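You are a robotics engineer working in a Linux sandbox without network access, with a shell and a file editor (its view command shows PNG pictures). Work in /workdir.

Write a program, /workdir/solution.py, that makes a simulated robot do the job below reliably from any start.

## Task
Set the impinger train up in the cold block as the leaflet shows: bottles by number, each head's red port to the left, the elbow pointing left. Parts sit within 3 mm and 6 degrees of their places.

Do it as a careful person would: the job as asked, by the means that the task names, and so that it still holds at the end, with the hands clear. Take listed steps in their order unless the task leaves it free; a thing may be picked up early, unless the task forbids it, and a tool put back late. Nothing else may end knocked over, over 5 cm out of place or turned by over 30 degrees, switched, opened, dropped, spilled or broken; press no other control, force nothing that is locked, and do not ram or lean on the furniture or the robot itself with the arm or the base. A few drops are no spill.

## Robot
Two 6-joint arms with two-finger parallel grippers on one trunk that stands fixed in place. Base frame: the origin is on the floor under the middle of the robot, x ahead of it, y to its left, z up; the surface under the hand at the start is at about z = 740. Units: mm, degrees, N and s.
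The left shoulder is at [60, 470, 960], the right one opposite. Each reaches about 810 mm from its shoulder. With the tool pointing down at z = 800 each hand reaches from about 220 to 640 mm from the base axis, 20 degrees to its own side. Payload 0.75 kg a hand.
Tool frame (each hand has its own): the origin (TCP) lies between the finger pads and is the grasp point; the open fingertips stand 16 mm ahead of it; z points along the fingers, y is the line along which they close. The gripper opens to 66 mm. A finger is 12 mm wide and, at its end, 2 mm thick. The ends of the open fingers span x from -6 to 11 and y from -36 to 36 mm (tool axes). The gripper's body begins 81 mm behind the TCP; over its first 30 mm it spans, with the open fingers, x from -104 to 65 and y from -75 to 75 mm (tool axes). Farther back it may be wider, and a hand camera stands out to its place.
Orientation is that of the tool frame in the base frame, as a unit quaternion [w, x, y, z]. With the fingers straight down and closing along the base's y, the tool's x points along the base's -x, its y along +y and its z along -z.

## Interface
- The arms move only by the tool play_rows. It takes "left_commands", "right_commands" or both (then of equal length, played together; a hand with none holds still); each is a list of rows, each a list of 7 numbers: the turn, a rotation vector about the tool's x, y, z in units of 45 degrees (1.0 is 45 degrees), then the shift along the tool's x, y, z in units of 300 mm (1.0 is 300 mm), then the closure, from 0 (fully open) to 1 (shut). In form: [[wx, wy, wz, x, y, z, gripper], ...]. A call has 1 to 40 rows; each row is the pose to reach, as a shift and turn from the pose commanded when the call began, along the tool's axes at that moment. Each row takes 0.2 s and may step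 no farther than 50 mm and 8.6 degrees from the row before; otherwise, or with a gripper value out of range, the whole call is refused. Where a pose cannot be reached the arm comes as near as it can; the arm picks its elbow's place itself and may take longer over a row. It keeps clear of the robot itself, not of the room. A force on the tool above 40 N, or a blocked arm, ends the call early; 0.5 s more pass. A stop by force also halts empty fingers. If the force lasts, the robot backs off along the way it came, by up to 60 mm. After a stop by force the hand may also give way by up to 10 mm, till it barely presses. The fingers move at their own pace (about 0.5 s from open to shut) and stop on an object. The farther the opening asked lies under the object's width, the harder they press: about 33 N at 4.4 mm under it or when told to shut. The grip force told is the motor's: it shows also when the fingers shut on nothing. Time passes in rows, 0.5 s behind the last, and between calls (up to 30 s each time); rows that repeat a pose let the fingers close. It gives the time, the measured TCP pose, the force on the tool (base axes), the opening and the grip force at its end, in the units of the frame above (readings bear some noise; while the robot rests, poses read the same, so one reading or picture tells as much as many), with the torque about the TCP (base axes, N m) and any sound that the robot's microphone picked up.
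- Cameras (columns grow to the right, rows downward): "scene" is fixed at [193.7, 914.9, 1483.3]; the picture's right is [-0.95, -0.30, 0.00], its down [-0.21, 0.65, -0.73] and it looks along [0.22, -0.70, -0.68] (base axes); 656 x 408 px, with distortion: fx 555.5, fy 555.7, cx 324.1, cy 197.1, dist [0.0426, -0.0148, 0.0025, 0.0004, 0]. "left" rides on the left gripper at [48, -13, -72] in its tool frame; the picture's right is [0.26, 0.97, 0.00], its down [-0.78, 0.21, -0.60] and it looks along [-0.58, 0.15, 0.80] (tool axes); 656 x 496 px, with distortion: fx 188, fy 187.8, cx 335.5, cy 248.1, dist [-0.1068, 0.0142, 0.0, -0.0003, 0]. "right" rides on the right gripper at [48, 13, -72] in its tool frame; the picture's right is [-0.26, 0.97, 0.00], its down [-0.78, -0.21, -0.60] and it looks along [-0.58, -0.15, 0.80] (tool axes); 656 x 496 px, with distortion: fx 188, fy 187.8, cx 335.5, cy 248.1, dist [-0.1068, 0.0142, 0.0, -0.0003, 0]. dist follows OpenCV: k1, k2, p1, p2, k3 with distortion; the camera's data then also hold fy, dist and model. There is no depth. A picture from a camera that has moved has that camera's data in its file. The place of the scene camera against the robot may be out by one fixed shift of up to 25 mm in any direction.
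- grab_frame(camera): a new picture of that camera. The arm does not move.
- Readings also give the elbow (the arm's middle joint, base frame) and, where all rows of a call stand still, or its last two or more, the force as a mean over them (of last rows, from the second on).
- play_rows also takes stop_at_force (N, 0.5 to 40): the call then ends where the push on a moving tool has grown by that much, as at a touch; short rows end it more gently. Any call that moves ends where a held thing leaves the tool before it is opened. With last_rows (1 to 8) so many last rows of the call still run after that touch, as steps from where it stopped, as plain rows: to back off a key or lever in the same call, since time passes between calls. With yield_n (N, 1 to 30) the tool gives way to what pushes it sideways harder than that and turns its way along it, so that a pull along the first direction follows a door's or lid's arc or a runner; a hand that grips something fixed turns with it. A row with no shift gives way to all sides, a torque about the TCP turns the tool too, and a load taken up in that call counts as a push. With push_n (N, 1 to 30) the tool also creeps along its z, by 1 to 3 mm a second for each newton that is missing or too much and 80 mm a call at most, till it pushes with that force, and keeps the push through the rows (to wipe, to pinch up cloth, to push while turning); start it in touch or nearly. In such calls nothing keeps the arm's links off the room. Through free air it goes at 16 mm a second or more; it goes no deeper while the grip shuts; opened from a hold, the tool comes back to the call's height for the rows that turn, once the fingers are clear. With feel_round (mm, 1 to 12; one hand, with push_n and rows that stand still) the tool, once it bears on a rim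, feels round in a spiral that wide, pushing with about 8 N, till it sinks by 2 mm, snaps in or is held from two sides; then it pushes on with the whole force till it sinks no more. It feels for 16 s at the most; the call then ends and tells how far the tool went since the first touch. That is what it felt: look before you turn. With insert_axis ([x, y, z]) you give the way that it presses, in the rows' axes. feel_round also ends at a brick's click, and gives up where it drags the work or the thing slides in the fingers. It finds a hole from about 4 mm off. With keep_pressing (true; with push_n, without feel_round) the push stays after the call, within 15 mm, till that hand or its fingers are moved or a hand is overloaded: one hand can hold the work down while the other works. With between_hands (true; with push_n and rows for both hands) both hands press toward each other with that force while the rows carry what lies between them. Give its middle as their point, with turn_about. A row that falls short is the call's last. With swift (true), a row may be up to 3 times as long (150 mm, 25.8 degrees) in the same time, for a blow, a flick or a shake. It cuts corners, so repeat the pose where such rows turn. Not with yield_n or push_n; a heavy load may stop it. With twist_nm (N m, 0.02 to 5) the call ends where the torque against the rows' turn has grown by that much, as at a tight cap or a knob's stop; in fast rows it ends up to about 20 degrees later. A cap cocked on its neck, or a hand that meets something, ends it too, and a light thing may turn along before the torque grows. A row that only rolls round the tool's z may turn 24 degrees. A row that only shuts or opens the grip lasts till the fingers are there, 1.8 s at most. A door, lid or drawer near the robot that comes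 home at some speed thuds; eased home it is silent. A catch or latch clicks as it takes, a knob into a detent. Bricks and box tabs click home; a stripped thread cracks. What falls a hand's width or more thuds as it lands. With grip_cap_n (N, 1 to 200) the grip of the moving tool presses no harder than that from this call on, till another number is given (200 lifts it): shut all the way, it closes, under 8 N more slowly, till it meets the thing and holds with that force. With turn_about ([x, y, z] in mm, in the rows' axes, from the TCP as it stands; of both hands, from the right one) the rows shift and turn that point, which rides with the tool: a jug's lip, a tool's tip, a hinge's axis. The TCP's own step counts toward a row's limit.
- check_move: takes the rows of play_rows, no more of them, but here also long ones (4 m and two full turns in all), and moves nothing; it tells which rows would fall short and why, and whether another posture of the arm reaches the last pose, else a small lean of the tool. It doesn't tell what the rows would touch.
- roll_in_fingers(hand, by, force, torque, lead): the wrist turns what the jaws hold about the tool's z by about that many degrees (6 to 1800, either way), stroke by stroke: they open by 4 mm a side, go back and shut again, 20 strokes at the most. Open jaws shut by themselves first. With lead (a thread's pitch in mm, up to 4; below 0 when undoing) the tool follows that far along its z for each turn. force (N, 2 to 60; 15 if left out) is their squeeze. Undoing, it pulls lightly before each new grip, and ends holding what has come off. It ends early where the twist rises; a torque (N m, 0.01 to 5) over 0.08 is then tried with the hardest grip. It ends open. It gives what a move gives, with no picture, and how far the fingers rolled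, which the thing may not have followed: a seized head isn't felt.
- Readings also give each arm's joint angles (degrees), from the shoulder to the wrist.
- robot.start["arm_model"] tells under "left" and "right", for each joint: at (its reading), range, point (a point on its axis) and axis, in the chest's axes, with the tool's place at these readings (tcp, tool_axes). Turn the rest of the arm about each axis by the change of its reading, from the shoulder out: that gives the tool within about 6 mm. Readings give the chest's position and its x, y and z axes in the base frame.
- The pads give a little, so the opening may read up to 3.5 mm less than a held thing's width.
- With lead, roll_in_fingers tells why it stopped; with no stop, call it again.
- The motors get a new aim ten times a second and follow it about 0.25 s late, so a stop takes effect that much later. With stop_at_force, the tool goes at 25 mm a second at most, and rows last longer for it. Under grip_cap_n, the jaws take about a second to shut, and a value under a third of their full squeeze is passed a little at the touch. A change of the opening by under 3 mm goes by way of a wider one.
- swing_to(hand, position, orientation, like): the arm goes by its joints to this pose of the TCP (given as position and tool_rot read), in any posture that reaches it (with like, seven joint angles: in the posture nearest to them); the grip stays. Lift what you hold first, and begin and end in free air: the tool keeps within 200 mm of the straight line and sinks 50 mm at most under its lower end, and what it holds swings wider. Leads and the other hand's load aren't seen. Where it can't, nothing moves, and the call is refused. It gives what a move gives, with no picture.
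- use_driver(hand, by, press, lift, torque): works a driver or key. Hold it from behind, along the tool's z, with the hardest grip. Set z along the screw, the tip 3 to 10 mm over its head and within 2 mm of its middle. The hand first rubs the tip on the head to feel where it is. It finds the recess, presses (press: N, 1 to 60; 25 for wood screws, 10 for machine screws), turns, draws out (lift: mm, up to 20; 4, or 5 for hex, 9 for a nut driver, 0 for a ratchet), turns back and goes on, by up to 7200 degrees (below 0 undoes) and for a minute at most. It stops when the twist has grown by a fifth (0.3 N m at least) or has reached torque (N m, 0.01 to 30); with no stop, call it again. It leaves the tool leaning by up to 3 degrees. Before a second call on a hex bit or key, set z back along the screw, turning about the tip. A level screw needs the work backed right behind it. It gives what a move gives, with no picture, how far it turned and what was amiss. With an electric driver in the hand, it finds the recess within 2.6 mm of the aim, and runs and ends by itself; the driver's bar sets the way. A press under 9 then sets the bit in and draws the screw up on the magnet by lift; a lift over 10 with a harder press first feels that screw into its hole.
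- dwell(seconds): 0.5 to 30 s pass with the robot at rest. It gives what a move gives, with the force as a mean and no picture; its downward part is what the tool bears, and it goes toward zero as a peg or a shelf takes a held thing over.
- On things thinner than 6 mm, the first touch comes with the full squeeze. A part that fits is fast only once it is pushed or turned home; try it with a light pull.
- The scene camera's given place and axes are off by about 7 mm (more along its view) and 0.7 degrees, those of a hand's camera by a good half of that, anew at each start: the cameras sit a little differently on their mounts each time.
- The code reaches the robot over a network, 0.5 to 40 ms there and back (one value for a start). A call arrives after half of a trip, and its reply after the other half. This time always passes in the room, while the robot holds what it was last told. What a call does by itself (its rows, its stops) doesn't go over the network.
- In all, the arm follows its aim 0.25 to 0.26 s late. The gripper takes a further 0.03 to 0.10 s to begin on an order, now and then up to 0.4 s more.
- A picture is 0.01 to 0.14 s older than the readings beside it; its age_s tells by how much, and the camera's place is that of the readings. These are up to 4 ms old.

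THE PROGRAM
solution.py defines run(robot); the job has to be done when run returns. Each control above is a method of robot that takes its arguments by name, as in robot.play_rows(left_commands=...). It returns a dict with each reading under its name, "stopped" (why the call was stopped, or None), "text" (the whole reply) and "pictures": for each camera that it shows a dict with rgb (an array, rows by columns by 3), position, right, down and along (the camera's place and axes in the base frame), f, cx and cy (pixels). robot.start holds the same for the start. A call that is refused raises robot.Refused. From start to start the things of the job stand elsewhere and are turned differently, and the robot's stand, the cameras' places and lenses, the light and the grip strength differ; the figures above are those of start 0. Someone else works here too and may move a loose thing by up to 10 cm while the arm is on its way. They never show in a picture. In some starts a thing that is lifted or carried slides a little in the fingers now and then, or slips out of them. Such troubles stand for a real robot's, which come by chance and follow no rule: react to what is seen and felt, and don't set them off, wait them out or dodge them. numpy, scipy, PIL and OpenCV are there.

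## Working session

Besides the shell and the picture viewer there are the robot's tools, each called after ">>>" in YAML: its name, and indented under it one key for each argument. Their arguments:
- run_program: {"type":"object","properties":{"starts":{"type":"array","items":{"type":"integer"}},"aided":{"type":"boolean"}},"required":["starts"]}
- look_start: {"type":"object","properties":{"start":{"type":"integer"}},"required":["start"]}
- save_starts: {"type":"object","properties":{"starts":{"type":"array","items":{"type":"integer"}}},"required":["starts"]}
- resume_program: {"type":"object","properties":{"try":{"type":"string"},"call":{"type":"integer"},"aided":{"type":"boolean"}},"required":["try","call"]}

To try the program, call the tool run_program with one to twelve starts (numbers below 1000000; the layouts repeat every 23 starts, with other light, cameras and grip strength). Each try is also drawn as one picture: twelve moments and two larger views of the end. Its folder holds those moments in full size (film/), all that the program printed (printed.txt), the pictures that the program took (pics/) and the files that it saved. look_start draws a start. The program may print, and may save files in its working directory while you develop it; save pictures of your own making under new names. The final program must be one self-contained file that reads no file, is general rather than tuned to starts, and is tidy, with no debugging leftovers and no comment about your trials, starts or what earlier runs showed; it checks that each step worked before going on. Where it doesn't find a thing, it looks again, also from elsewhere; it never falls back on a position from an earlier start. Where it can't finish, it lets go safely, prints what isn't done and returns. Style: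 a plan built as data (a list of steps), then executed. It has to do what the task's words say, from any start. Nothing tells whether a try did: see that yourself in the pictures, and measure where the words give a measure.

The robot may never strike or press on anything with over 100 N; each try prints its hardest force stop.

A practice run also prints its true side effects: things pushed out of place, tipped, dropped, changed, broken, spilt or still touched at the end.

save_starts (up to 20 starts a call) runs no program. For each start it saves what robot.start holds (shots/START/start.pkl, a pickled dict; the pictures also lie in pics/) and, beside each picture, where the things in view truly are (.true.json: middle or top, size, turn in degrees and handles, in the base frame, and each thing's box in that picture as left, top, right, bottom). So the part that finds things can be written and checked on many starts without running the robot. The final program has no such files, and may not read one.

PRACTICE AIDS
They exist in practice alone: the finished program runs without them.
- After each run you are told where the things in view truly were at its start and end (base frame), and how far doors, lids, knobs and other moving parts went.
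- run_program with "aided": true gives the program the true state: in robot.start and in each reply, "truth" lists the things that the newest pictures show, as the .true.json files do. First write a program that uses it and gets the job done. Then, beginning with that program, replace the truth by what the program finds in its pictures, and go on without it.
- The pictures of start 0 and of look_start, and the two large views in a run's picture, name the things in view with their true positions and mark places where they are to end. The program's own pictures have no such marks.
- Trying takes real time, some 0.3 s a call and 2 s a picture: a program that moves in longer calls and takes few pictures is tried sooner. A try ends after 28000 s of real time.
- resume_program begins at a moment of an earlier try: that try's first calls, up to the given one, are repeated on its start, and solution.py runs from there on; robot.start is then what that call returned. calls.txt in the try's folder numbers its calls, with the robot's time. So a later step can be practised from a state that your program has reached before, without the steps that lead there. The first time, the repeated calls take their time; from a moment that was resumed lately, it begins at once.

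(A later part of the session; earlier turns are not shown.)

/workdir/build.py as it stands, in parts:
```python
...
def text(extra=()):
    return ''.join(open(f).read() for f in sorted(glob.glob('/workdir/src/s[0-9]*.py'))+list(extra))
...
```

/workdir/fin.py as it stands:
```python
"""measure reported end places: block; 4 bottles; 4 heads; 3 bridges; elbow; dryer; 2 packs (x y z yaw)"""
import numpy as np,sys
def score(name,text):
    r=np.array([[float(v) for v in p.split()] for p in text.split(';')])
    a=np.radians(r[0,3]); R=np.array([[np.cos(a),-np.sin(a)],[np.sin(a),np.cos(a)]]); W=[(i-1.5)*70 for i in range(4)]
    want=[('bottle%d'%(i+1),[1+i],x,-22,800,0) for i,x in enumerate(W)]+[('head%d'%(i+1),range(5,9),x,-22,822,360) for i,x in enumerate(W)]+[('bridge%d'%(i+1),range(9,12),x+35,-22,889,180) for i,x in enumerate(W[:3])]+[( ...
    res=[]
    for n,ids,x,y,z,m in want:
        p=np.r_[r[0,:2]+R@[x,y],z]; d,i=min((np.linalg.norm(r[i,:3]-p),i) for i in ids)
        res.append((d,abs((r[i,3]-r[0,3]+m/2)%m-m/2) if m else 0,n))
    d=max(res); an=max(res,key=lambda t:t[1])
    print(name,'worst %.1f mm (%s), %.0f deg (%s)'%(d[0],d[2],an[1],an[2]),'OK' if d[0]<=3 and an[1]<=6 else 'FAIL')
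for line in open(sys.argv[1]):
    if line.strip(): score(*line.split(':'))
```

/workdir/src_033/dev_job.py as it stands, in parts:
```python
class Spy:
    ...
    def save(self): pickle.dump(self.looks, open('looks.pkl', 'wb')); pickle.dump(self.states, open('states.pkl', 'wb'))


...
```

View /workdir/v/ends034.png

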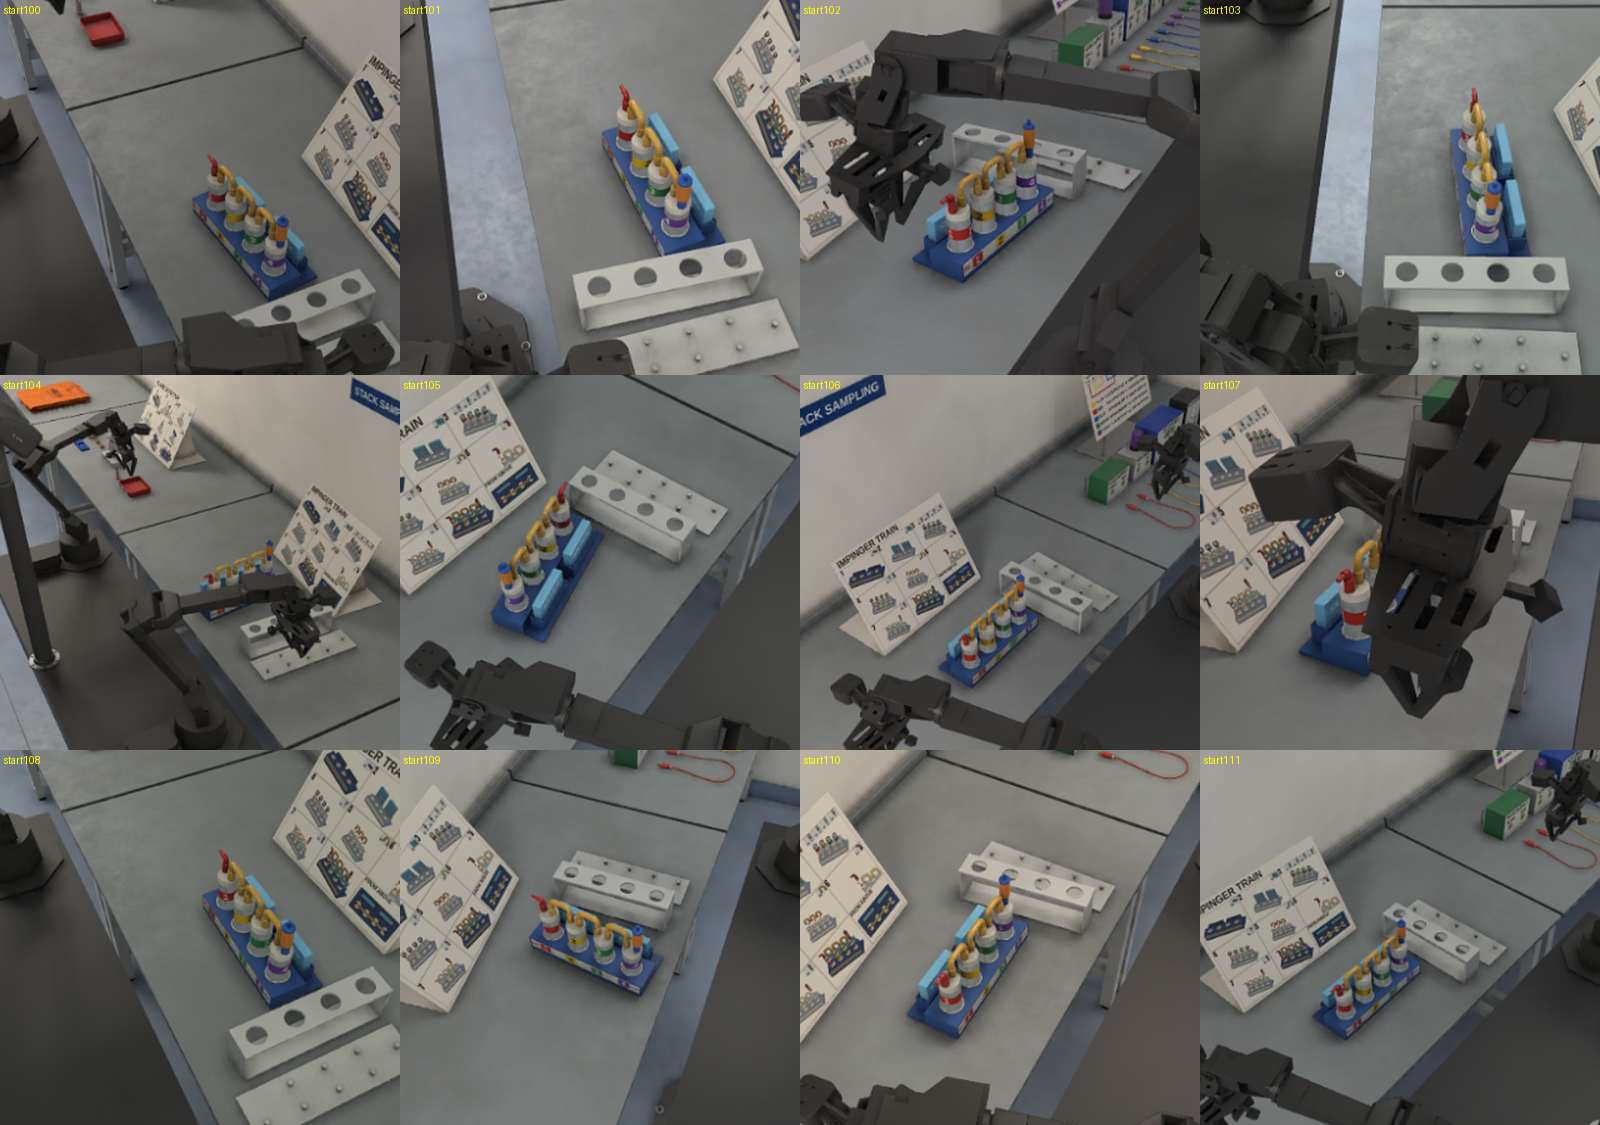

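>>> run_program:
  starts: [112,113,114,115,116,117,118,119,120,121,122]
  aided: false

```text
start 112: the program ran to its end; ended at 1099 s after 574 calls; force stops 0; side effects: none; picture: runs/035_start112/film.png
truly, at the start (base frame, mm): cold block middle [505.0, 15.0, 763.0], turned -90.0 degrees; red impinger bottle middle [363.0, 384.0, 790.0], turned -76.0 degrees; yellow impinger bottle middle [387.0, 184.0, 790.0], turned 94.0 degrees; green impinger bottle middle [309.0, 94.0, 790.0], turned -9.0 degrees; purple impinger bottle middle [395.0, 297.0, 790.0], turned -158.0 degrees; impinger head middle [302.0, -177.0, 756.0], turned -168.0 degrees; impinger head middle [371.0, -60.0, 756.0], turned 79.0 degrees; impinger head middle [510.0, -210.0, 804.0], turned -90.0 degrees; impinger head middle [584.0, -210.0, 804.0], turned -90.0 degrees; bridge tube middle [525.0, -291.0, 773.0], turned 60.0 degrees; bridge tube middle [709.0, -303.0, 765.0], turned -61.0 degrees; bridge tube middle [371.0, -303.0, 773.0], turned -46.0 degrees; inlet elbow middle [421.0, -413.0, 759.0], turned 157.0 degrees; drying tube middle [413.0, -458.0, 780.0], turned -5.0 degrees; ice pack middle [639.0, 96.0, 777.0], turned 123.0 degrees; ice pack middle [582.0, 318.0, 777.0], turned -46.0 degrees
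truly, at the end (base frame, mm): cold block middle [505.0, 15.0, 763.0], turned -90.0 degrees; red impinger bottle middle [483.0, 120.0, 800.0], turned 13.0 degrees; yellow impinger bottle middle [483.0, 50.0, 800.0], turned 149.0 degrees; green impinger bottle middle [483.0, -20.0, 800.0], turned -15.0 degrees; purple impinger bottle middle [483.0, -90.0, 800.0], turned -100.0 degrees; impinger head middle [483.0, -90.0, 822.0], turned -89.0 degrees; impinger head middle [483.0, 120.0, 822.0], turned -89.0 degrees; impinger head middle [483.0, 50.0, 822.0], turned -90.0 degrees; impinger head middle [483.0, -20.0, 822.0], turned -93.0 degrees; bridge tube middle [484.0, 15.0, 889.0], turned 91.0 degrees; bridge tube middle [483.0, -55.0, 889.0], turned -91.0 degrees; bridge tube middle [483.0, 85.0, 889.0], turned -89.0 degrees; inlet elbow middle [482.0, 141.0, 883.0], turned -90.0 degrees; drying tube middle [483.0, -102.0, 904.0], turned 137.0 degrees; ice pack middle [540.0, -55.0, 787.0], turned 90.0 degrees; ice pack middle [540.0, 85.0, 787.0], turned -90.0 degrees
elbow onto head 1: the elbow doesn't sit in the fingers as it did
elbow onto head 1: the elbow doesn't sit right
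the train is set up

start 113: the program ran to its end; ended at 1015 s after 537 calls; force stops 0; side effects: none; picture: runs/035_start113/film.png
truly, at the start (base frame, mm): cold block middle [442.0, 104.0, 763.0], turned 179.0 degrees; red impinger bottle middle [304.0, 455.0, 790.0], turned 116.0 degrees; yellow impinger bottle middle [506.0, 222.0, 790.0], turned 167.0 degrees; green impinger bottle middle [330.0, 220.0, 790.0], turned -96.0 degrees; purple impinger bottle middle [370.0, 364.0, 790.0], turned 173.0 degrees; impinger head middle [332.0, -55.0, 756.0], turned 110.0 degrees; impinger head middle [419.0, -89.0, 756.0], turned -84.0 degrees; impinger head middle [439.0, -174.0, 804.0], turned -89.0 degrees; impinger head middle [597.0, -37.0, 756.0], turned 25.0 degrees; bridge tube middle [668.0, -197.0, 765.0], turned -64.0 degrees; bridge tube middle [525.0, -52.0, 765.0], turned 21.0 degrees; bridge tube middle [354.0, -393.0, 765.0], turned -60.0 degrees; inlet elbow middle [307.0, -271.0, 767.0], turned 86.0 degrees; drying tube middle [625.0, -355.0, 780.0], turned -136.0 degrees; ice pack middle [530.0, 294.0, 777.0], turned 154.0 degrees; ice pack middle [551.0, 467.0, 777.0], turned -83.0 degrees
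truly, at the end (base frame, mm): cold block middle [442.0, 104.0, 763.0], turned 179.0 degrees; red impinger bottle middle [547.0, 125.0, 800.0], turned -39.0 degrees; yellow impinger bottle middle [478.0, 126.0, 800.0], turned 78.0 degrees; green impinger bottle middle [408.0, 127.0, 800.0], turned 119.0 degrees; purple impinger bottle middle [338.0, 128.0, 800.0], turned -93.0 degrees; impinger head middle [478.0, 126.0, 822.0], turned 177.0 degrees; impinger head middle [408.0, 127.0, 822.0], turned -179.0 degrees; impinger head middle [548.0, 125.0, 822.0], turned -179.0 degrees; impinger head middle [338.0, 128.0, 822.0], turned 179.0 degrees; bridge tube middle [373.0, 127.0, 889.0], turned 0.0 degrees; bridge tube middle [443.0, 127.0, 889.0], turned -1.0 degrees; bridge tube middle [513.0, 125.0, 889.0], turned 178.0 degrees; inlet elbow middle [569.0, 125.0, 883.0], turned -178.0 degrees; drying tube middle [326.0, 128.0, 904.0], turned -37.0 degrees; ice pack middle [371.0, 71.0, 787.0], turned 179.0 degrees; ice pack middle [511.0, 69.0, 787.0], turned 179.0 degrees
the train is set up

start 114: the program ran to its end; ended at 1220 s after 634 calls; force stops 0; side effects: none; picture: runs/035_start114/film.png
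truly, at the start (base frame, mm): cold block middle [489.0, -35.0, 763.0], turned -90.0 degrees; red impinger bottle middle [345.0, 364.0, 790.0], turned -68.0 degrees; yellow impinger bottle middle [384.0, 251.0, 790.0], turned 70.0 degrees; green impinger bottle middle [410.0, 180.0, 790.0], turned -88.0 degrees; purple impinger bottle middle [496.0, 348.0, 790.0], turned 28.0 degrees; impinger head middle [329.0, -149.0, 756.0], turned -63.0 degrees; impinger head middle [439.0, -265.0, 804.0], turned -88.0 degrees; impinger head middle [513.0, -262.0, 804.0], turned -88.0 degrees; impinger head middle [651.0, -257.0, 756.0], turned 177.0 degrees; bridge tube middle [618.0, -162.0, 765.0], turned 99.0 degrees; bridge tube middle [591.0, -374.0, 773.0], turned -43.0 degrees; bridge tube middle [555.0, -456.0, 770.0], turned -128.0 degrees; inlet elbow middle [314.0, -331.0, 759.0], turned 173.0 degrees; drying tube middle [723.0, -392.0, 780.0], turned 171.0 degrees; ice pack middle [351.0, 52.0, 777.0], turned 178.0 degrees; ice pack middle [562.0, 249.0, 777.0], turned -102.0 degrees
truly, at the end (base frame, mm): cold block middle [489.0, -35.0, 763.0], turned -90.0 degrees; red impinger bottle middle [467.0, 70.0, 800.0], turned -36.0 degrees; yellow impinger bottle middle [467.0, 0.0, 800.0], turned -100.0 degrees; green impinger bottle middle [467.0, -70.0, 800.0], turned -61.0 degrees; purple impinger bottle middle [467.0, -140.0, 800.0], turned -104.0 degrees; impinger head middle [467.0, -70.0, 822.0], turned -90.0 degrees; impinger head middle [467.0, 70.0, 822.0], turned -88.0 degrees; impinger head middle [467.0, 0.0, 822.0], turned -90.0 degrees; impinger head middle [467.0, -140.0, 822.0], turned -89.0 degrees; bridge tube middle [467.0, -105.0,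 889.0], turned 89.0 degrees; bridge tube middle [467.0, -35.0, 889.0], turned -90.0 degrees; bridge tube middle [467.0, 35.0, 889.0], turned -90.0 degrees; inlet elbow middle [466.0, 91.0, 883.0], turned -92.0 degrees; drying tube middle [467.0, -152.0, 904.0], turned -106.0 degrees; ice pack middle [523.0, 35.0, 787.0], turned 90.0 degrees; ice pack middle [523.0, -104.0, 787.0], turned -90.0 degrees
bottle 4 into well 4: the bottle 4 is not to be seen where it was
head onto bottle 3: the head doesn't sit in the fingers as it did
head onto bottle 4: the head has moved
bridge from head 1 to head 2: the bridge didn't go in
the train is set up

start 115: the program ran to its end; ended at 1080 s after 578 calls; force stops 0; side effects: none; picture: runs/035_start115/film.png
truly, at the start (base frame, mm): cold block middle [512.0, 228.0, 763.0], turned -99.0 degrees; red impinger bottle middle [336.0, 455.0, 790.0], turned -123.0 degrees; yellow impinger bottle middle [466.0, 435.0, 790.0], turned -124.0 degrees; green impinger bottle middle [338.0, 361.0, 790.0], turned -171.0 degrees; purple impinger bottle middle [505.0, 575.0, 790.0], turned -113.0 degrees; impinger head middle [357.0, 22.0, 756.0], turned -106.0 degrees; impinger head middle [420.0, -29.0, 804.0], turned -87.0 degrees; impinger head middle [494.0, -25.0, 804.0], turned -87.0 degrees; impinger head middle [609.0, 82.0, 756.0], turned -77.0 degrees; bridge tube middle [369.0, -253.0, 765.0], turned 153.0 degrees; bridge tube middle [531.0, -173.0, 773.0], turned -90.0 degrees; bridge tube middle [634.0, -307.0, 765.0], turned 158.0 degrees; inlet elbow middle [300.0, -191.0, 759.0], turned 34.0 degrees; drying tube middle [528.0, -273.0, 780.0], turned 135.0 degrees; ice pack middle [354.0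, 227.0, 777.0], turned 127.0 degrees; ice pack middle [556.0, 477.0, 777.0], turned -142.0 degrees
truly, at the end (base frame, mm): cold block middle [512.0, 228.0, 763.0], turned -99.0 degrees; yellow impinger bottle middle [496.0, 266.0, 800.0], turned 27.0 degrees; green impinger bottle middle [485.0, 197.0, 800.0], turned 51.0 degrees; purple impinger bottle middle [475.0, 128.0, 800.0], turned -19.0 degrees; impinger head middle [486.0, 197.0, 822.0], turned -97.0 degrees; impinger head middle [496.0, 266.0, 822.0], turned -98.0 degrees; impinger head middle [475.0, 128.0, 822.0], turned -99.0 degrees; bridge tube middle [501.0, 301.0, 889.0], turned -100.0 degrees; bridge tube middle [491.0, 231.0, 889.0], turned 81.0 degrees; bridge tube middle [481.0, 162.0, 889.0], turned 80.0 degrees; drying tube middle [473.0, 116.0, 904.0], turned -135.0 degrees; ice pack middle [556.0, 292.0, 787.0], turned 82.0 degrees; ice pack middle [536.0, 153.0, 787.0], turned -99.0 degrees
the train is set up

start 116: the program ran to its end; ended at 1219 s after 604 calls; force stops 0; side effects: none; picture: runs/035_start116/film.png
truly, at the start (base frame, mm): cold block middle [505.0, 165.0, 763.0], turned -90.0 degrees; red impinger bottle middle [361.0, 435.0, 790.0], turned -89.0 degrees; yellow impinger bottle middle [545.0, 384.0, 790.0], turned -73.0 degrees; green impinger bottle middle [472.0, 360.0, 790.0], turned -62.0 degrees; purple impinger bottle middle [443.0, 491.0, 790.0], turned -81.0 degrees; impinger head middle [341.0, -5.0, 756.0], turned 122.0 degrees; impinger head middle [436.0, -60.0, 804.0], turned -90.0 degrees; impinger head middle [510.0, -60.0, 804.0], turned -90.0 degrees; impinger head middle [618.0, 0.0, 758.0], turned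 120.0 degrees; bridge tube middle [583.0, -305.0, 765.0], turned -123.0 degrees; bridge tube middle [348.0, 175.0, 765.0], turned 70.0 degrees; bridge tube middle [407.0, -309.0, 765.0], turned 152.0 degrees; inlet elbow middle [437.0, -251.0, 759.0], turned -106.0 degrees; drying tube middle [687.0, -226.0, 780.0], turned 64.0 degrees; ice pack middle [575.0, 485.0, 777.0], turned 52.0 degrees; ice pack middle [638.0, 135.0, 777.0], turned 136.0 degrees
truly, at the end (base frame, mm): cold block middle [505.0, 165.0, 763.0], turned -90.0 degrees; red impinger bottle middle [483.0, 270.0, 800.0], turned 30.0 degrees; yellow impinger bottle middle [483.0, 200.0, 800.0], turned 132.0 degrees; green impinger bottle middle [483.0, 130.0, 800.0], turned 115.0 degrees; purple impinger bottle middle [483.0, 60.0, 800.0], turned -37.0 degrees; impinger head middle [483.0, 131.0, 822.0], turned -91.0 degrees; impinger head middle [483.0, 270.0, 822.0], turned -88.0 degrees; impinger head middle [483.0, 200.0, 822.0], turned -91.0 degrees; impinger head middle [483.0, 60.0, 822.0], turned -90.0 degrees; bridge tube middle [483.0, 95.0, 889.0], turned -89.0 degrees; bridge tube middle [484.0, 235.0, 889.0], turned -90.0 degrees; bridge tube middle [483.0, 166.0, 889.0], turned 90.0 degrees; inlet elbow middle [484.0, 291.0, 883.0], turned -91.0 degrees; drying tube middle [483.0, 49.0, 904.0], turned 104.0 degrees; ice pack middle [539.0, 235.0, 787.0], turned 90.0 degrees; ice pack middle [538.0, 95.0, 787.0], turned 90.0 degrees
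the head is gone from where it was
head onto bottle 3: the right arm can't go straight there
head onto bottle 4: the head doesn't sit in the fingers as it did
head onto bottle 4: the head doesn't sit in the fingers as it did
the train is set up

start 117: the program ran to its end; ended at 1415 s after 681 calls; force stops 0; side effects: none; picture: runs/035_start117/film.png
truly, at the start (base frame, mm): cold block middle [455.0, 115.0, 763.0], turned -90.0 degrees; red impinger bottle middle [277.0, 315.0, 790.0], turned 21.0 degrees; yellow impinger bottle middle [476.0, 331.0, 790.0], turned -41.0 degrees; green impinger bottle middle [314.0, 145.0, 790.0], turned -156.0 degrees; purple impinger bottle middle [405.0, 449.0, 790.0], turned -24.0 degrees; impinger head middle [323.0, 17.0, 756.0], turned -37.0 degrees; impinger head middle [408.0, -107.0, 804.0], turned -86.0 degrees; impinger head middle [482.0, -101.0, 804.0], turned -86.0 degrees; impinger head middle [569.0, -4.0, 756.0], turned 69.0 degrees; bridge tube middle [396.0, -223.0, 773.0], turned -147.0 degrees; bridge tube middle [574.0, -221.0, 773.0], turned -93.0 degrees; bridge tube middle [540.0, -346.0, 765.0], turned -113.0 degrees; inlet elbow middle [330.0, -143.0, 750.0], turned -126.0 degrees; drying tube middle [627.0, -177.0, 780.0], turned -39.0 degrees; ice pack middle [591.0, 413.0, 777.0], turned 39.0 degrees; ice pack middle [560.0, 282.0, 777.0], turned 107.0 degrees
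truly, at the end (base frame, mm): cold block middle [455.0, 115.0, 763.0], turned -90.0 degrees; red impinger bottle middle [433.0, 220.0, 800.0], turned -71.0 degrees; yellow impinger bottle middle [433.0, 150.0, 800.0], turned 112.0 degrees; green impinger bottle middle [433.0, 80.0, 800.0], turned -115.0 degrees; purple impinger bottle middle [433.0, 10.0, 800.0], turned 121.0 degrees; impinger head middle [433.0, 80.0, 822.0], turned -91.0 degrees; impinger head middle [434.0, 219.0, 822.0], turned -90.0 degrees; impinger head middle [433.0, 150.0, 822.0], turned -91.0 degrees; impinger head middle [433.0, 10.0, 822.0], turned -89.0 degrees; bridge tube middle [433.0, 45.0, 889.0], turned 90.0 degrees; bridge tube middle [433.0, 115.0, 889.0], turned -89.0 degrees; bridge tube middle [434.0, 184.0, 889.0], turned -91.0 degrees; inlet elbow middle [434.0, 240.0, 883.0], turned -90.0 degrees; drying tube middle [433.0, -2.0, 904.0], turned -12.0 degrees; ice pack middle [489.0, 184.0, 787.0], turned -90.0 degrees; ice pack middle [489.0, 45.0, 787.0], turned -90.0 degrees
bottle 4 into well 4: the left arm stopped: stopped in row 6 (left hand): the held thing left the tool; the commanded pose is now the measured one
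head onto bottle 3: the head has moved
head onto bottle 3: the head has moved
head onto bottle 3: the head has moved
the elbow is gone from where it was
the train is set up

start 118: the program ran to its end; ended at 1281 s after 645 calls; force stops 0; side effects: none; picture: runs/035_start118/film.png
truly, at the start (base frame, mm): cold block middle [533.0, 145.0, 763.0], turned 92.0 degrees; red impinger bottle middle [321.0, 398.0, 790.0], turned 127.0 degrees; yellow impinger bottle middle [414.0, 324.0, 790.0], turned -114.0 degrees; green impinger bottle middle [324.0, 307.0, 790.0], turned -59.0 degrees; purple impinger bottle middle [443.0, 401.0, 790.0], turned 139.0 degrees; impinger head middle [378.0, 36.0, 756.0], turned 88.0 degrees; impinger head middle [436.0, -60.0, 804.0], turned -90.0 degrees; impinger head middle [510.0, -60.0, 804.0], turned -90.0 degrees; impinger head middle [646.0, -84.0, 756.0], turned 102.0 degrees; bridge tube middle [518.0, -149.0, 773.0], turned -30.0 degrees; bridge tube middle [390.0, -327.0, 765.0], turned -150.0 degrees; bridge tube middle [713.0, -221.0, 765.0], turned -5.0 degrees; inlet elbow middle [360.0, -177.0, 767.0], turned 58.0 degrees; drying tube middle [485.0, -261.0, 780.0], turned 157.0 degrees; ice pack middle [547.0, 467.0, 777.0], turned -140.0 degrees; ice pack middle [650.0, 343.0, 777.0], turned 79.0 degrees
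truly, at the end (base frame, mm): cold block middle [533.0, 145.0, 763.0], turned 92.0 degrees; red impinger bottle middle [559.0, 41.0, 800.0], turned 173.0 degrees; yellow impinger bottle middle [556.0, 110.0, 800.0], turned -36.0 degrees; green impinger bottle middle [554.0, 180.0, 800.0], turned 19.0 degrees; purple impinger bottle middle [551.0, 250.0, 800.0], turned 139.0 degrees; impinger head middle [559.0, 41.0, 822.0], turned 91.0 degrees; impinger head middle [556.0, 111.0, 822.0], turned 91.0 degrees; impinger head middle [553.0, 181.0, 822.0], turned 92.0 degrees; impinger head middle [551.0, 250.0, 822.0], turned 93.0 degrees; bridge tube middle [552.0, 215.0, 889.0], turned -89.0 degrees; bridge tube middle [557.0, 76.0, 889.0], turned -87.0 degrees; bridge tube middle [555.0, 145.0, 889.0], turned -88.0 degrees; inlet elbow middle [559.0, 20.0, 883.0], turned 92.0 degrees; drying tube middle [551.0, 263.0, 904.0], turned 145.0 degrees; ice pack middle [502.0, 74.0, 787.0], turned -88.0 degrees; ice pack middle [496.0, 213.0, 787.0], turned 92.0 degrees
head onto bottle 1: the head doesn't sit in the fingers as it did
head onto bottle 4: the head has moved
bridge from head 3 to head 4: the head is not to be seen where it was
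elbow onto head 1: the elbow has escaped the fingers
the train is set up

start 119: the program ran to its end; ended at 1557 s after 791 calls; force stops 0; side effects: none; picture: runs/035_start119/film.png
truly, at the start (base frame, mm): cold block middle [505.0, 65.0, 763.0], turned -90.0 degrees; red impinger bottle middle [285.0, 237.0, 790.0], turned -31.0 degrees; yellow impinger bottle middle [456.0, 279.0, 790.0], turned -9.0 degrees; green impinger bottle middle [370.0, 183.0, 790.0], turned 19.0 degrees; purple impinger bottle middle [571.0, 465.0, 790.0], turned -142.0 degrees; impinger head middle [297.0, -148.0, 756.0], turned -31.0 degrees; impinger head middle [402.0, -76.0, 754.0], turned 5.0 degrees; impinger head middle [510.0, -160.0, 804.0], turned -90.0 degrees; impinger head middle [638.0, -106.0, 756.0], turned -130.0 degrees; bridge tube middle [322.0, 67.0, 765.0], turned 39.0 degrees; bridge tube middle [621.0, -363.0, 765.0], turned 172.0 degrees; bridge tube middle [581.0, -193.0, 752.0], turned 10.0 degrees; inlet elbow middle [375.0, -368.0, 759.0], turned 13.0 degrees; drying tube middle [724.0, -155.0, 780.0], turned 99.0 degrees; ice pack middle [596.0, 366.0, 777.0], turned 4.0 degrees; ice pack middle [656.0, 182.0, 777.0], turned 108.0 degrees
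truly, at the end (base frame, mm): cold block middle [505.0, 65.0, 763.0], turned -90.0 degrees; red impinger bottle middle [483.0, 170.0, 800.0], turned -59.0 degrees; yellow impinger bottle middle [483.0, 100.0, 800.0], turned -9.0 degrees; green impinger bottle middle [482.0, 30.0, 800.0], turned 67.0 degrees; purple impinger bottle middle [483.0, -40.0, 800.0], turned -102.0 degrees; impinger head middle [483.0, 30.0, 822.0], turned -89.0 degrees; impinger head middle [483.0, 100.0, 822.0], turned -90.0 degrees; impinger head middle [483.0, 170.0, 822.0], turned -91.0 degrees; impinger head middle [483.0, -40.0, 822.0], turned -89.0 degrees; bridge tube middle [483.0, 135.0, 889.0], turned 90.0 degrees; bridge tube middle [483.0, 65.0, 889.0], turned -91.0 degrees; bridge tube middle [483.0, -5.0, 889.0], turned -90.0 degrees; inlet elbow middle [483.0, 192.0, 883.0], turned -87.0 degrees; drying tube middle [484.0, -52.0, 904.0], turned 150.0 degrees; ice pack middle [539.0, 135.0, 787.0], turned -90.0 degrees; ice pack middle [540.0, -5.0, 787.0], turned 90.0 degrees
the bottle 2 is gone from where it was
head onto bottle 1: the head didn't go in
head onto bottle 1: the head didn't go in
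the bridge is gone from where it was
bridge from head 3 to head 4: the bridge is not to be seen where it was
the bridge is gone from where it was
the train is set up

start 120: the program ran to its end; ended at 1437 s after 688 calls; force stops 0; side effects: none; picture: runs/035_start120/film.png
truly, at the start (base frame, mm): cold block middle [495.0, 120.0, 763.0], turned -33.0 degrees; red impinger bottle middle [351.0, 469.0, 790.0], turned -179.0 degrees; yellow impinger bottle middle [484.0, 347.0, 790.0], turned -31.0 degrees; green impinger bottle middle [345.0, 307.0, 790.0], turned -52.0 degrees; purple impinger bottle middle [575.0, 347.0, 790.0], turned -61.0 degrees; impinger head middle [288.0, -118.0, 756.0], turned 6.0 degrees; impinger head middle [418.0, -63.0, 758.0], turned -158.0 degrees; impinger head middle [561.0, -80.0, 761.0], turned -60.0 degrees; impinger head middle [609.0, -63.0, 758.0], turned 130.0 degrees; bridge tube middle [718.0, -282.0, 765.0], turned -68.0 degrees; bridge tube middle [532.0, -292.0, 765.0], turned 1.0 degrees; bridge tube middle [376.0, -230.0, 773.0], turned 58.0 degrees; inlet elbow middle [294.0, -315.0, 759.0], turned -53.0 degrees; drying tube middle [628.0, -350.0, 780.0], turned 125.0 degrees; ice pack middle [597.0, 485.0, 777.0], turned -173.0 degrees; ice pack middle [642.0, 342.0, 777.0], turned -87.0 degrees
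truly, at the end (base frame, mm): cold block middle [495.0, 120.0, 763.0], turned -33.0 degrees; red impinger bottle middle [394.0, 158.0, 800.0], turned 151.0 degrees; yellow impinger bottle middle [453.0, 120.0, 800.0], turned 96.0 degrees; green impinger bottle middle [512.0, 82.0, 800.0], turned -12.0 degrees; purple impinger bottle middle [571.0, 44.0, 800.0], turned -1.0 degrees; impinger head middle [453.0, 120.0, 822.0], turned -33.0 degrees; impinger head middle [394.0, 158.0, 822.0], turned -29.0 degrees; impinger head middle [571.0, 44.0, 822.0], turned -33.0 degrees; impinger head middle [513.0, 82.0, 822.0], turned -32.0 degrees; bridge tube middle [542.0, 63.0, 889.0], turned -34.0 degrees; bridge tube middle [423.0, 139.0, 889.0], turned -33.0 degrees; bridge tube middle [483.0, 101.0, 889.0], turned -33.0 degrees; inlet elbow middle [376.0, 169.0, 883.0], turned -32.0 degrees; drying tube middle [581.0, 38.0, 904.0], turned 89.0 degrees; ice pack middle [455.0, 186.0, 787.0], turned 148.0 degrees; ice pack middle [572.0, 110.0, 787.0], turned -33.0 degrees
head onto bottle 3: the head is not to be seen where it was
the head is gone from where it was
head onto bottle 4: the head has moved
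elbow onto head 1: the elbow doesn't sit right
the train is set up

start 121: the program ran to its end; ended at 1137 s after 604 calls; force stops 0; side effects: none; picture: runs/035_start121/film.png
truly, at the start (base frame, mm): cold block middle [514.0, 92.0, 763.0], turned 37.0 degrees; red impinger bottle middle [373.0, 337.0, 790.0], turned 175.0 degrees; yellow impinger bottle middle [479.0, 328.0, 790.0], turned -89.0 degrees; green impinger bottle middle [399.0, 438.0, 790.0], turned -174.0 degrees; purple impinger bottle middle [469.0, 488.0, 790.0], turned 149.0 degrees; impinger head middle [307.0, -69.0, 756.0], turned 164.0 degrees; impinger head middle [434.0, -102.0, 804.0], turned -95.0 degrees; impinger head middle [508.0, -108.0, 804.0], turned -95.0 degrees; impinger head middle [581.0, -115.0, 804.0], turned -95.0 degrees; bridge tube middle [577.0, -327.0, 765.0], turned 25.0 degrees; bridge tube middle [731.0, -168.0, 765.0], turned 52.0 degrees; bridge tube middle [740.0, -275.0, 765.0], turned 172.0 degrees; inlet elbow middle [342.0, -309.0, 759.0], turned -14.0 degrees; drying tube middle [486.0, -341.0, 780.0], turned 61.0 degrees; ice pack middle [537.0, 360.0, 777.0], turned -92.0 degrees; ice pack middle [690.0, 470.0, 777.0], turned 161.0 degrees
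truly, at the end (base frame, mm): cold block middle [514.0, 92.0, 763.0], turned 37.0 degrees; red impinger bottle middle [444.0, 11.0, 800.0], turned -154.0 degrees; yellow impinger bottle middle [500.0, 53.0, 800.0], turned 53.0 degrees; green impinger bottle middle [556.0, 96.0, 800.0], turned 163.0 degrees; purple impinger bottle middle [612.0, 138.0, 800.0], turned -143.0 degrees; impinger head middle [500.0, 54.0, 822.0], turned 36.0 degrees; impinger head middle [445.0, 11.0, 822.0], turned 37.0 degrees; impinger head middle [611.0, 139.0, 822.0], turned 37.0 degrees; impinger head middle [555.0, 96.0, 822.0], turned 38.0 degrees; bridge tube middle [472.0, 33.0, 889.0], turned 39.0 degrees; bridge tube middle [583.0, 117.0, 889.0], turned 38.0 degrees; bridge tube middle [528.0, 74.0, 889.0], turned -142.0 degrees; inlet elbow middle [428.0, -2.0, 883.0], turned 37.0 degrees; drying tube middle [620.0, 145.0, 904.0], turned -114.0 degrees; ice pack middle [549.0, 161.0, 787.0], turned 37.0 degrees; ice pack middle [438.0, 76.0, 787.0], turned -143.0 degrees
drying tube onto head 4: the drying tube didn't go in
the train is set up

start 122: the program ran to its end; ended at 964 s after 536 calls; force stops 0; side effects: none; picture: runs/035_start122/film.png
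truly, at the start (base frame, mm): cold block middle [479.0, 155.0, 763.0], turned -85.0 degrees; red impinger bottle middle [285.0, 488.0, 790.0], turned 122.0 degrees; yellow impinger bottle middle [353.0, 366.0, 790.0], turned -159.0 degrees; green impinger bottle middle [280.0, 370.0, 790.0], turned -168.0 degrees; purple impinger bottle middle [510.0, 543.0, 790.0], turned 99.0 degrees; impinger head middle [364.0, -12.0, 758.0], turned 180.0 degrees; impinger head middle [389.0, -69.0, 804.0], turned -92.0 degrees; impinger head middle [463.0, -72.0, 804.0], turned -92.0 degrees; impinger head middle [537.0, -75.0, 804.0], turned -92.0 degrees; bridge tube middle [495.0, -304.0, 765.0], turned -163.0 degrees; bridge tube middle [482.0, -242.0, 765.0], turned 144.0 degrees; bridge tube middle [284.0, 49.0, 765.0], turned 51.0 degrees; inlet elbow middle [275.0, -277.0, 747.0], turned 87.0 degrees; drying tube middle [391.0, -181.0, 788.0], turned 3.0 degrees; ice pack middle [329.0, 227.0, 777.0], turned 100.0 degrees; ice pack middle [555.0, 430.0, 777.0], turned -95.0 degrees
truly, at the end (base frame, mm): cold block middle [479.0, 155.0, 763.0], turned -85.0 degrees; yellow impinger bottle middle [454.0, 188.0, 800.0], turned 54.0 degrees; green impinger bottle middle [460.0, 119.0, 800.0], turned 169.0 degrees; purple impinger bottle middle [466.0, 49.0, 800.0], turned 56.0 degrees; impinger head middle [466.0, 49.0, 822.0], turned -84.0 degrees; impinger head middle [454.0, 188.0, 822.0], turned -85.0 degrees; impinger head middle [460.0, 119.0, 822.0], turned -85.0 degrees; bridge tube middle [457.0, 154.0, 889.0], turned -85.0 degrees; bridge tube middle [463.0, 84.0, 889.0], turned 95.0 degrees; bridge tube middle [451.0, 222.0, 889.0], turned -85.0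 degrees; drying tube middle [467.0, 37.0, 904.0], turned -63.0 degrees; ice pack middle [519.0, 88.0, 787.0], turned 95.0 degrees; ice pack middle [506.0, 228.0, 787.0], turned -85.0 degrees
the train is set up
```

View /workdir/runs/034_start109/film.png

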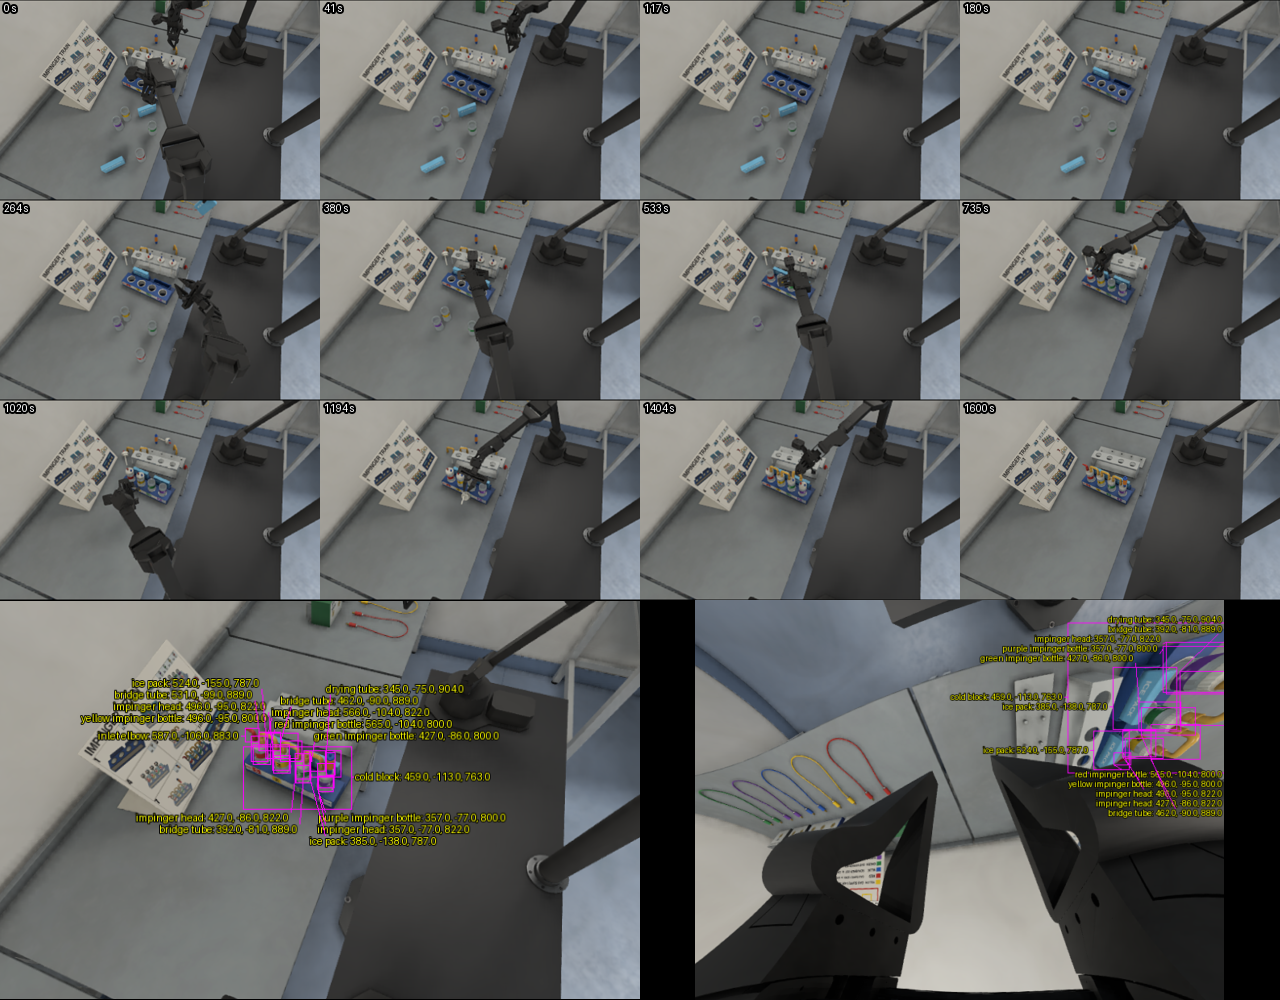

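```bash
cd /workdir; cat > end035.txt <<'EOF'
112:505 15 763 -90;483 120 800 13;483 50 800 149;483 -20 800 -15;483 -90 800 -100;483 -90 822 -89;483 120 822 -89;483 50 822 -90;483 -20 822 -93;484 15 889 91;483 -55 889 -91;483 85 889 -89;482 141 883 -90;483 -102 904 137;540 -55 787 90;540 85 787 -90
113:442 104 763 179;547 125 800 -39;478 126 800 78;408 127 800 119;338 128 800 -93;478 126 822 177;408 127 822 -179;548 125 822 -179;338 128 822 179;373 127 889 0;443 127 889 -1;513 125 889 178;569 125 883 -178;326 128 904 -37;371 71 787 179;511 69 787 179
114:489 -35 763 -90;467 70 800 -36;467 0 800 -100;467 -70 800 -61;467 -140 800 -104;467 -70 822 -90;467 70 822 -88;467 0 822 -90;467 -140 822 -89;467 -105 889 89;467 -35 889 -90;467 35 889 -90;466 91 883 -92;467 -152 904 -106;523 35 787 90;523 -104 787 -90
116:505 165 763 -90;483 270 800 30;483 200 800 132;483 130 800 115;483 60 800 -37;483 131 822 -91;483 270 822 -88;483 200 822 -91;483 60 822 -90;483 95 889 -89;484 235 889 -90;483 166 889 90;484 291 883 -91;483 49 904 104;539 235 787 90;538 95 787 90
117:455 115 763 -90;433 220 800 -71;433 150 800 112;433 80 800 -115;433 10 800 121;433 80 822 -91;434 219 822 -90;433 150 822 -91;433 10 822 -89;433 45 889 90;433 115 889 -89;434 184 889 -91;434 240 883 -90;433 -2 904 -12;489 184 787 -90;489 45 787 -90
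118:533 145 763 92;559 41 800 173;556 110 800 -36;554 180 800 19;551 250 800 139;559 41 822 91;556 111 822 91;553 181 822 92;551 250 822 93;552 215 889 -89;557 76 889 -87;555 145 889 -88;559 20 883 92;551 263 904 145;502 74 787 -88;496 213 787 92
119:505 65 763 -90;483 170 800 -59;483 100 800 -9;482 30 800 67;483 -40 800 -102;483 30 822 -89;483 100 822 -90;483 170 822 -91;483 -40 822 -89;483 135 889 90;483 65 889 -91;483 -5 889 -90;483 192 883 -87;484 -52 904 150;539 135 787 -90;540 -5 787 90
120:495 120 763 -33;394 158 800 151;453 120 800 96;512 82 800 -12;571 44 800 -1;453 120 822 -33;394 158 822 -29;571 44 822 -33;513 82 822 -32;542 63 889 -34;423 139 889 -33;483 101 889 -33;376 169 883 -32;581 38 904 89;455 186 787 148;572 110 787 -33
121:514 92 763 37;444 11 800 -154;500 53 800 53;556 96 800 163;612 138 800 -143;500 54 822 36;445 11 822 37;611 139 822 37;555 96 822 38;472 33 889 39;583 117 889 38;528 74 889 -142;428 -2 883 37;620 145 904 -114;549 161 787 37;438 76 787 -143
EOF
python fin.py end035.txt; for s in 115 122; do ls runs/035_start$s/pics | tail -12; tail -30 runs/035_start$s/calls.txt | tr '\n' ';'; echo; done; grep -n "PARKED" src/*.py | head
```

```text
112 worst 1.1 mm (pack), 3 deg (head3) OK
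113 worst 1.3 mm (elbow), 3 deg (elbow) OK
114 worst 1.1 mm (pack), 2 deg (head1) OK
116 worst 1.1 mm (pack), 2 deg (head1) OK
117 worst 1.6 mm (elbow), 1 deg (head2) OK
118 worst 1.1 mm (pack), 1 deg (head1) OK
119 worst 1.1 mm (pack), 3 deg (elbow) OK
120 worst 1.7 mm (elbow), 4 deg (head1) OK
121 worst 1.7 mm (elbow), 2 deg (bridge1) OK
615_right.json
615_right.png
618_right.json
618_right.png
621_left.json
621_left.png
623_left.json
623_left.png
626_left.json
626_left.png
628_left.json
628_left.png
549 1021.9 s play_rows;550 1021.9 s grab_frame;551 1028.6 s play_rows;552 1028.6 s grab_frame;553 1030.3 s play_rows;554 1032.3 s play_rows;555 1034.2 s play_rows;556 1036.1 s play_rows;557 1036.1 s grab_frame;558 1038.7 s play_rows;559 1040.6 s play_rows;560 1042.5 s play_rows;561 1044.0 s play_rows;562 1044.9 s play_rows;563 1046.3 s play_rows;564 1047.0 s play_rows;565 1047.0 s grab_frame;566 1048.9 s play_rows;567 1050.8 s play_rows;568 1050.8 s grab_frame;569 1057.0 s play_rows;570 1060.8 s play_rows;571 1060.8 s grab_frame;572 1067.8 s play_rows;573 1067.8 s grab_frame;574 1072.1 s play_rows;575 1072.1 s grab_frame;576 1075.9 s play_rows;577 1075.9 s grab_frame;578 1080.0 s play_rows;
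571_right.json
571_right.png
574_right.json
574_right.png
577_left.json
577_left.png
579_left.json
579_left.png
581_left.json
581_left.png
584_right.json
584_right.png
507 903.1 s play_rows;508 903.2 s grab_frame;509 909.0 s play_rows;510 909.1 s grab_frame;511 910.8 s play_rows;512 912.7 s play_rows;513 914.7 s play_rows;514 916.6 s play_rows;515 916.6 s grab_frame;516 919.1 s play_rows;517 921.1 s play_rows;518 922.6 s play_rows;519 923.8 s play_rows;520 924.9 s play_rows;521 925.6 s play_rows;522 925.7 s grab_frame;523 927.6 s play_rows;524 929.5 s play_rows;525 929.6 s grab_frame;526 935.3 s play_rows;527 939.9 s play_rows;528 939.9 s grab_frame;529 943.1 s play_rows;530 943.1 s grab_frame;531 947.2 s play_rows;532 947.2 s grab_frame;533 951.5 s play_rows;534 957.5 s play_rows;535 957.5 s grab_frame;536 963.7 s play_rows;
src/dev_survey.py:7:        for h in sorted(HANDS, key=lambda h: -SIDE[h] * B.tool(h)[1, 3]): A.swing(h, posture(h, own_side(h, *PARKED)))
src/dev_survey.py:11:            A.travel(h, [B.posture(h, own_side(h, *PARKED))])
src/dev_x1.py:25:        for h in HANDS: A.swing(h, posture(h, own_side(h, *PARKED)))
src/s6_arms.py:216:PARKED, SHOWING = (290, 540, 1080, 0, 10), (400, 60, 1030, -60, 40)
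src/s93_job.py:26:        parked = own_side(hand, *PARKED)
src/s93_job.py:647:                self.arms.swing(hand, posture(hand, own_side(hand, *PARKED)))
```

View /workdir/runs/035_start115/film.png

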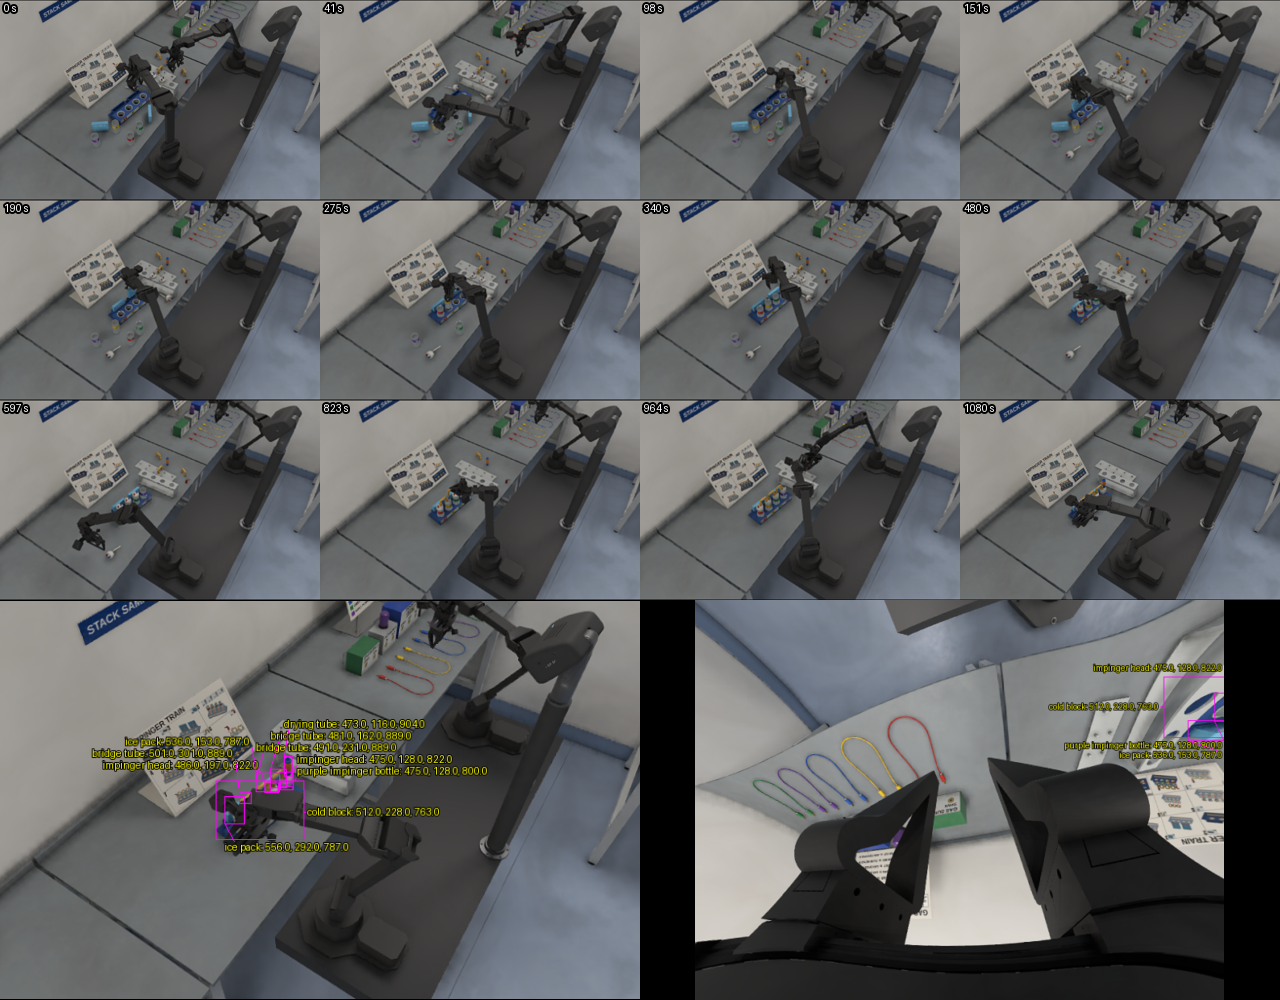

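View /workdir/runs/035_start122/film.png

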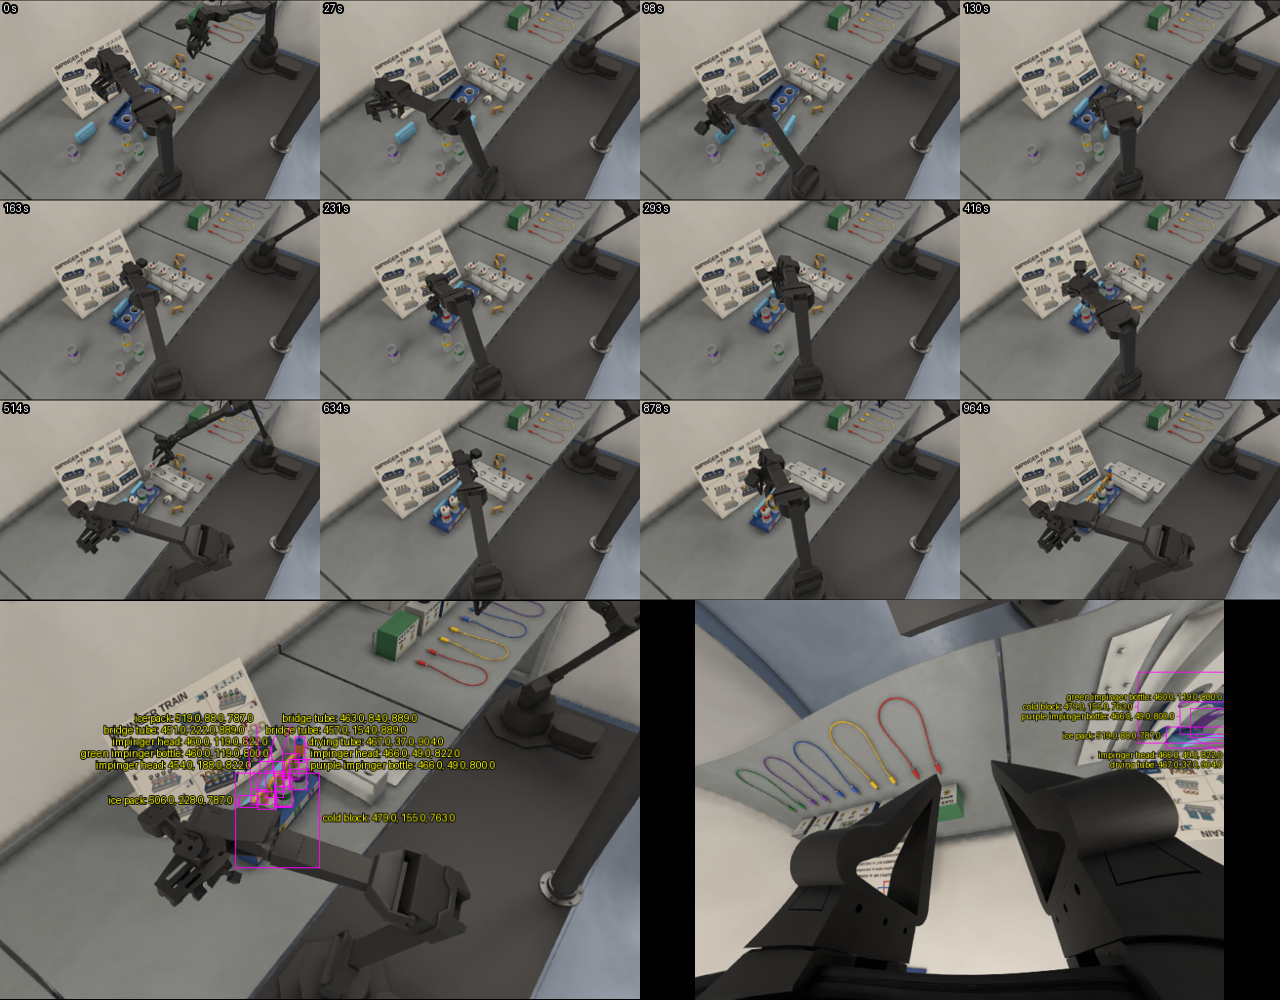

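```bash
cd /workdir; python - <<'EOF'
from PIL import Image, ImageDraw
import glob
S=Image.new('RGB',(656*3,496*2))
for r,s in enumerate((115,122)):
    fs=sorted(glob.glob('runs/035_start%d/pics/*.png'%s))[-4:-1]
    for c,f in enumerate(fs):
        im=Image.open(f).convert('RGB'); ImageDraw.Draw(im).text((4,4),f[9:],fill=(255,255,0)); S.paste(im,(656*c,496*r))
S.save('v/hidden035.png')
EOF
```

```text
(no output)
```

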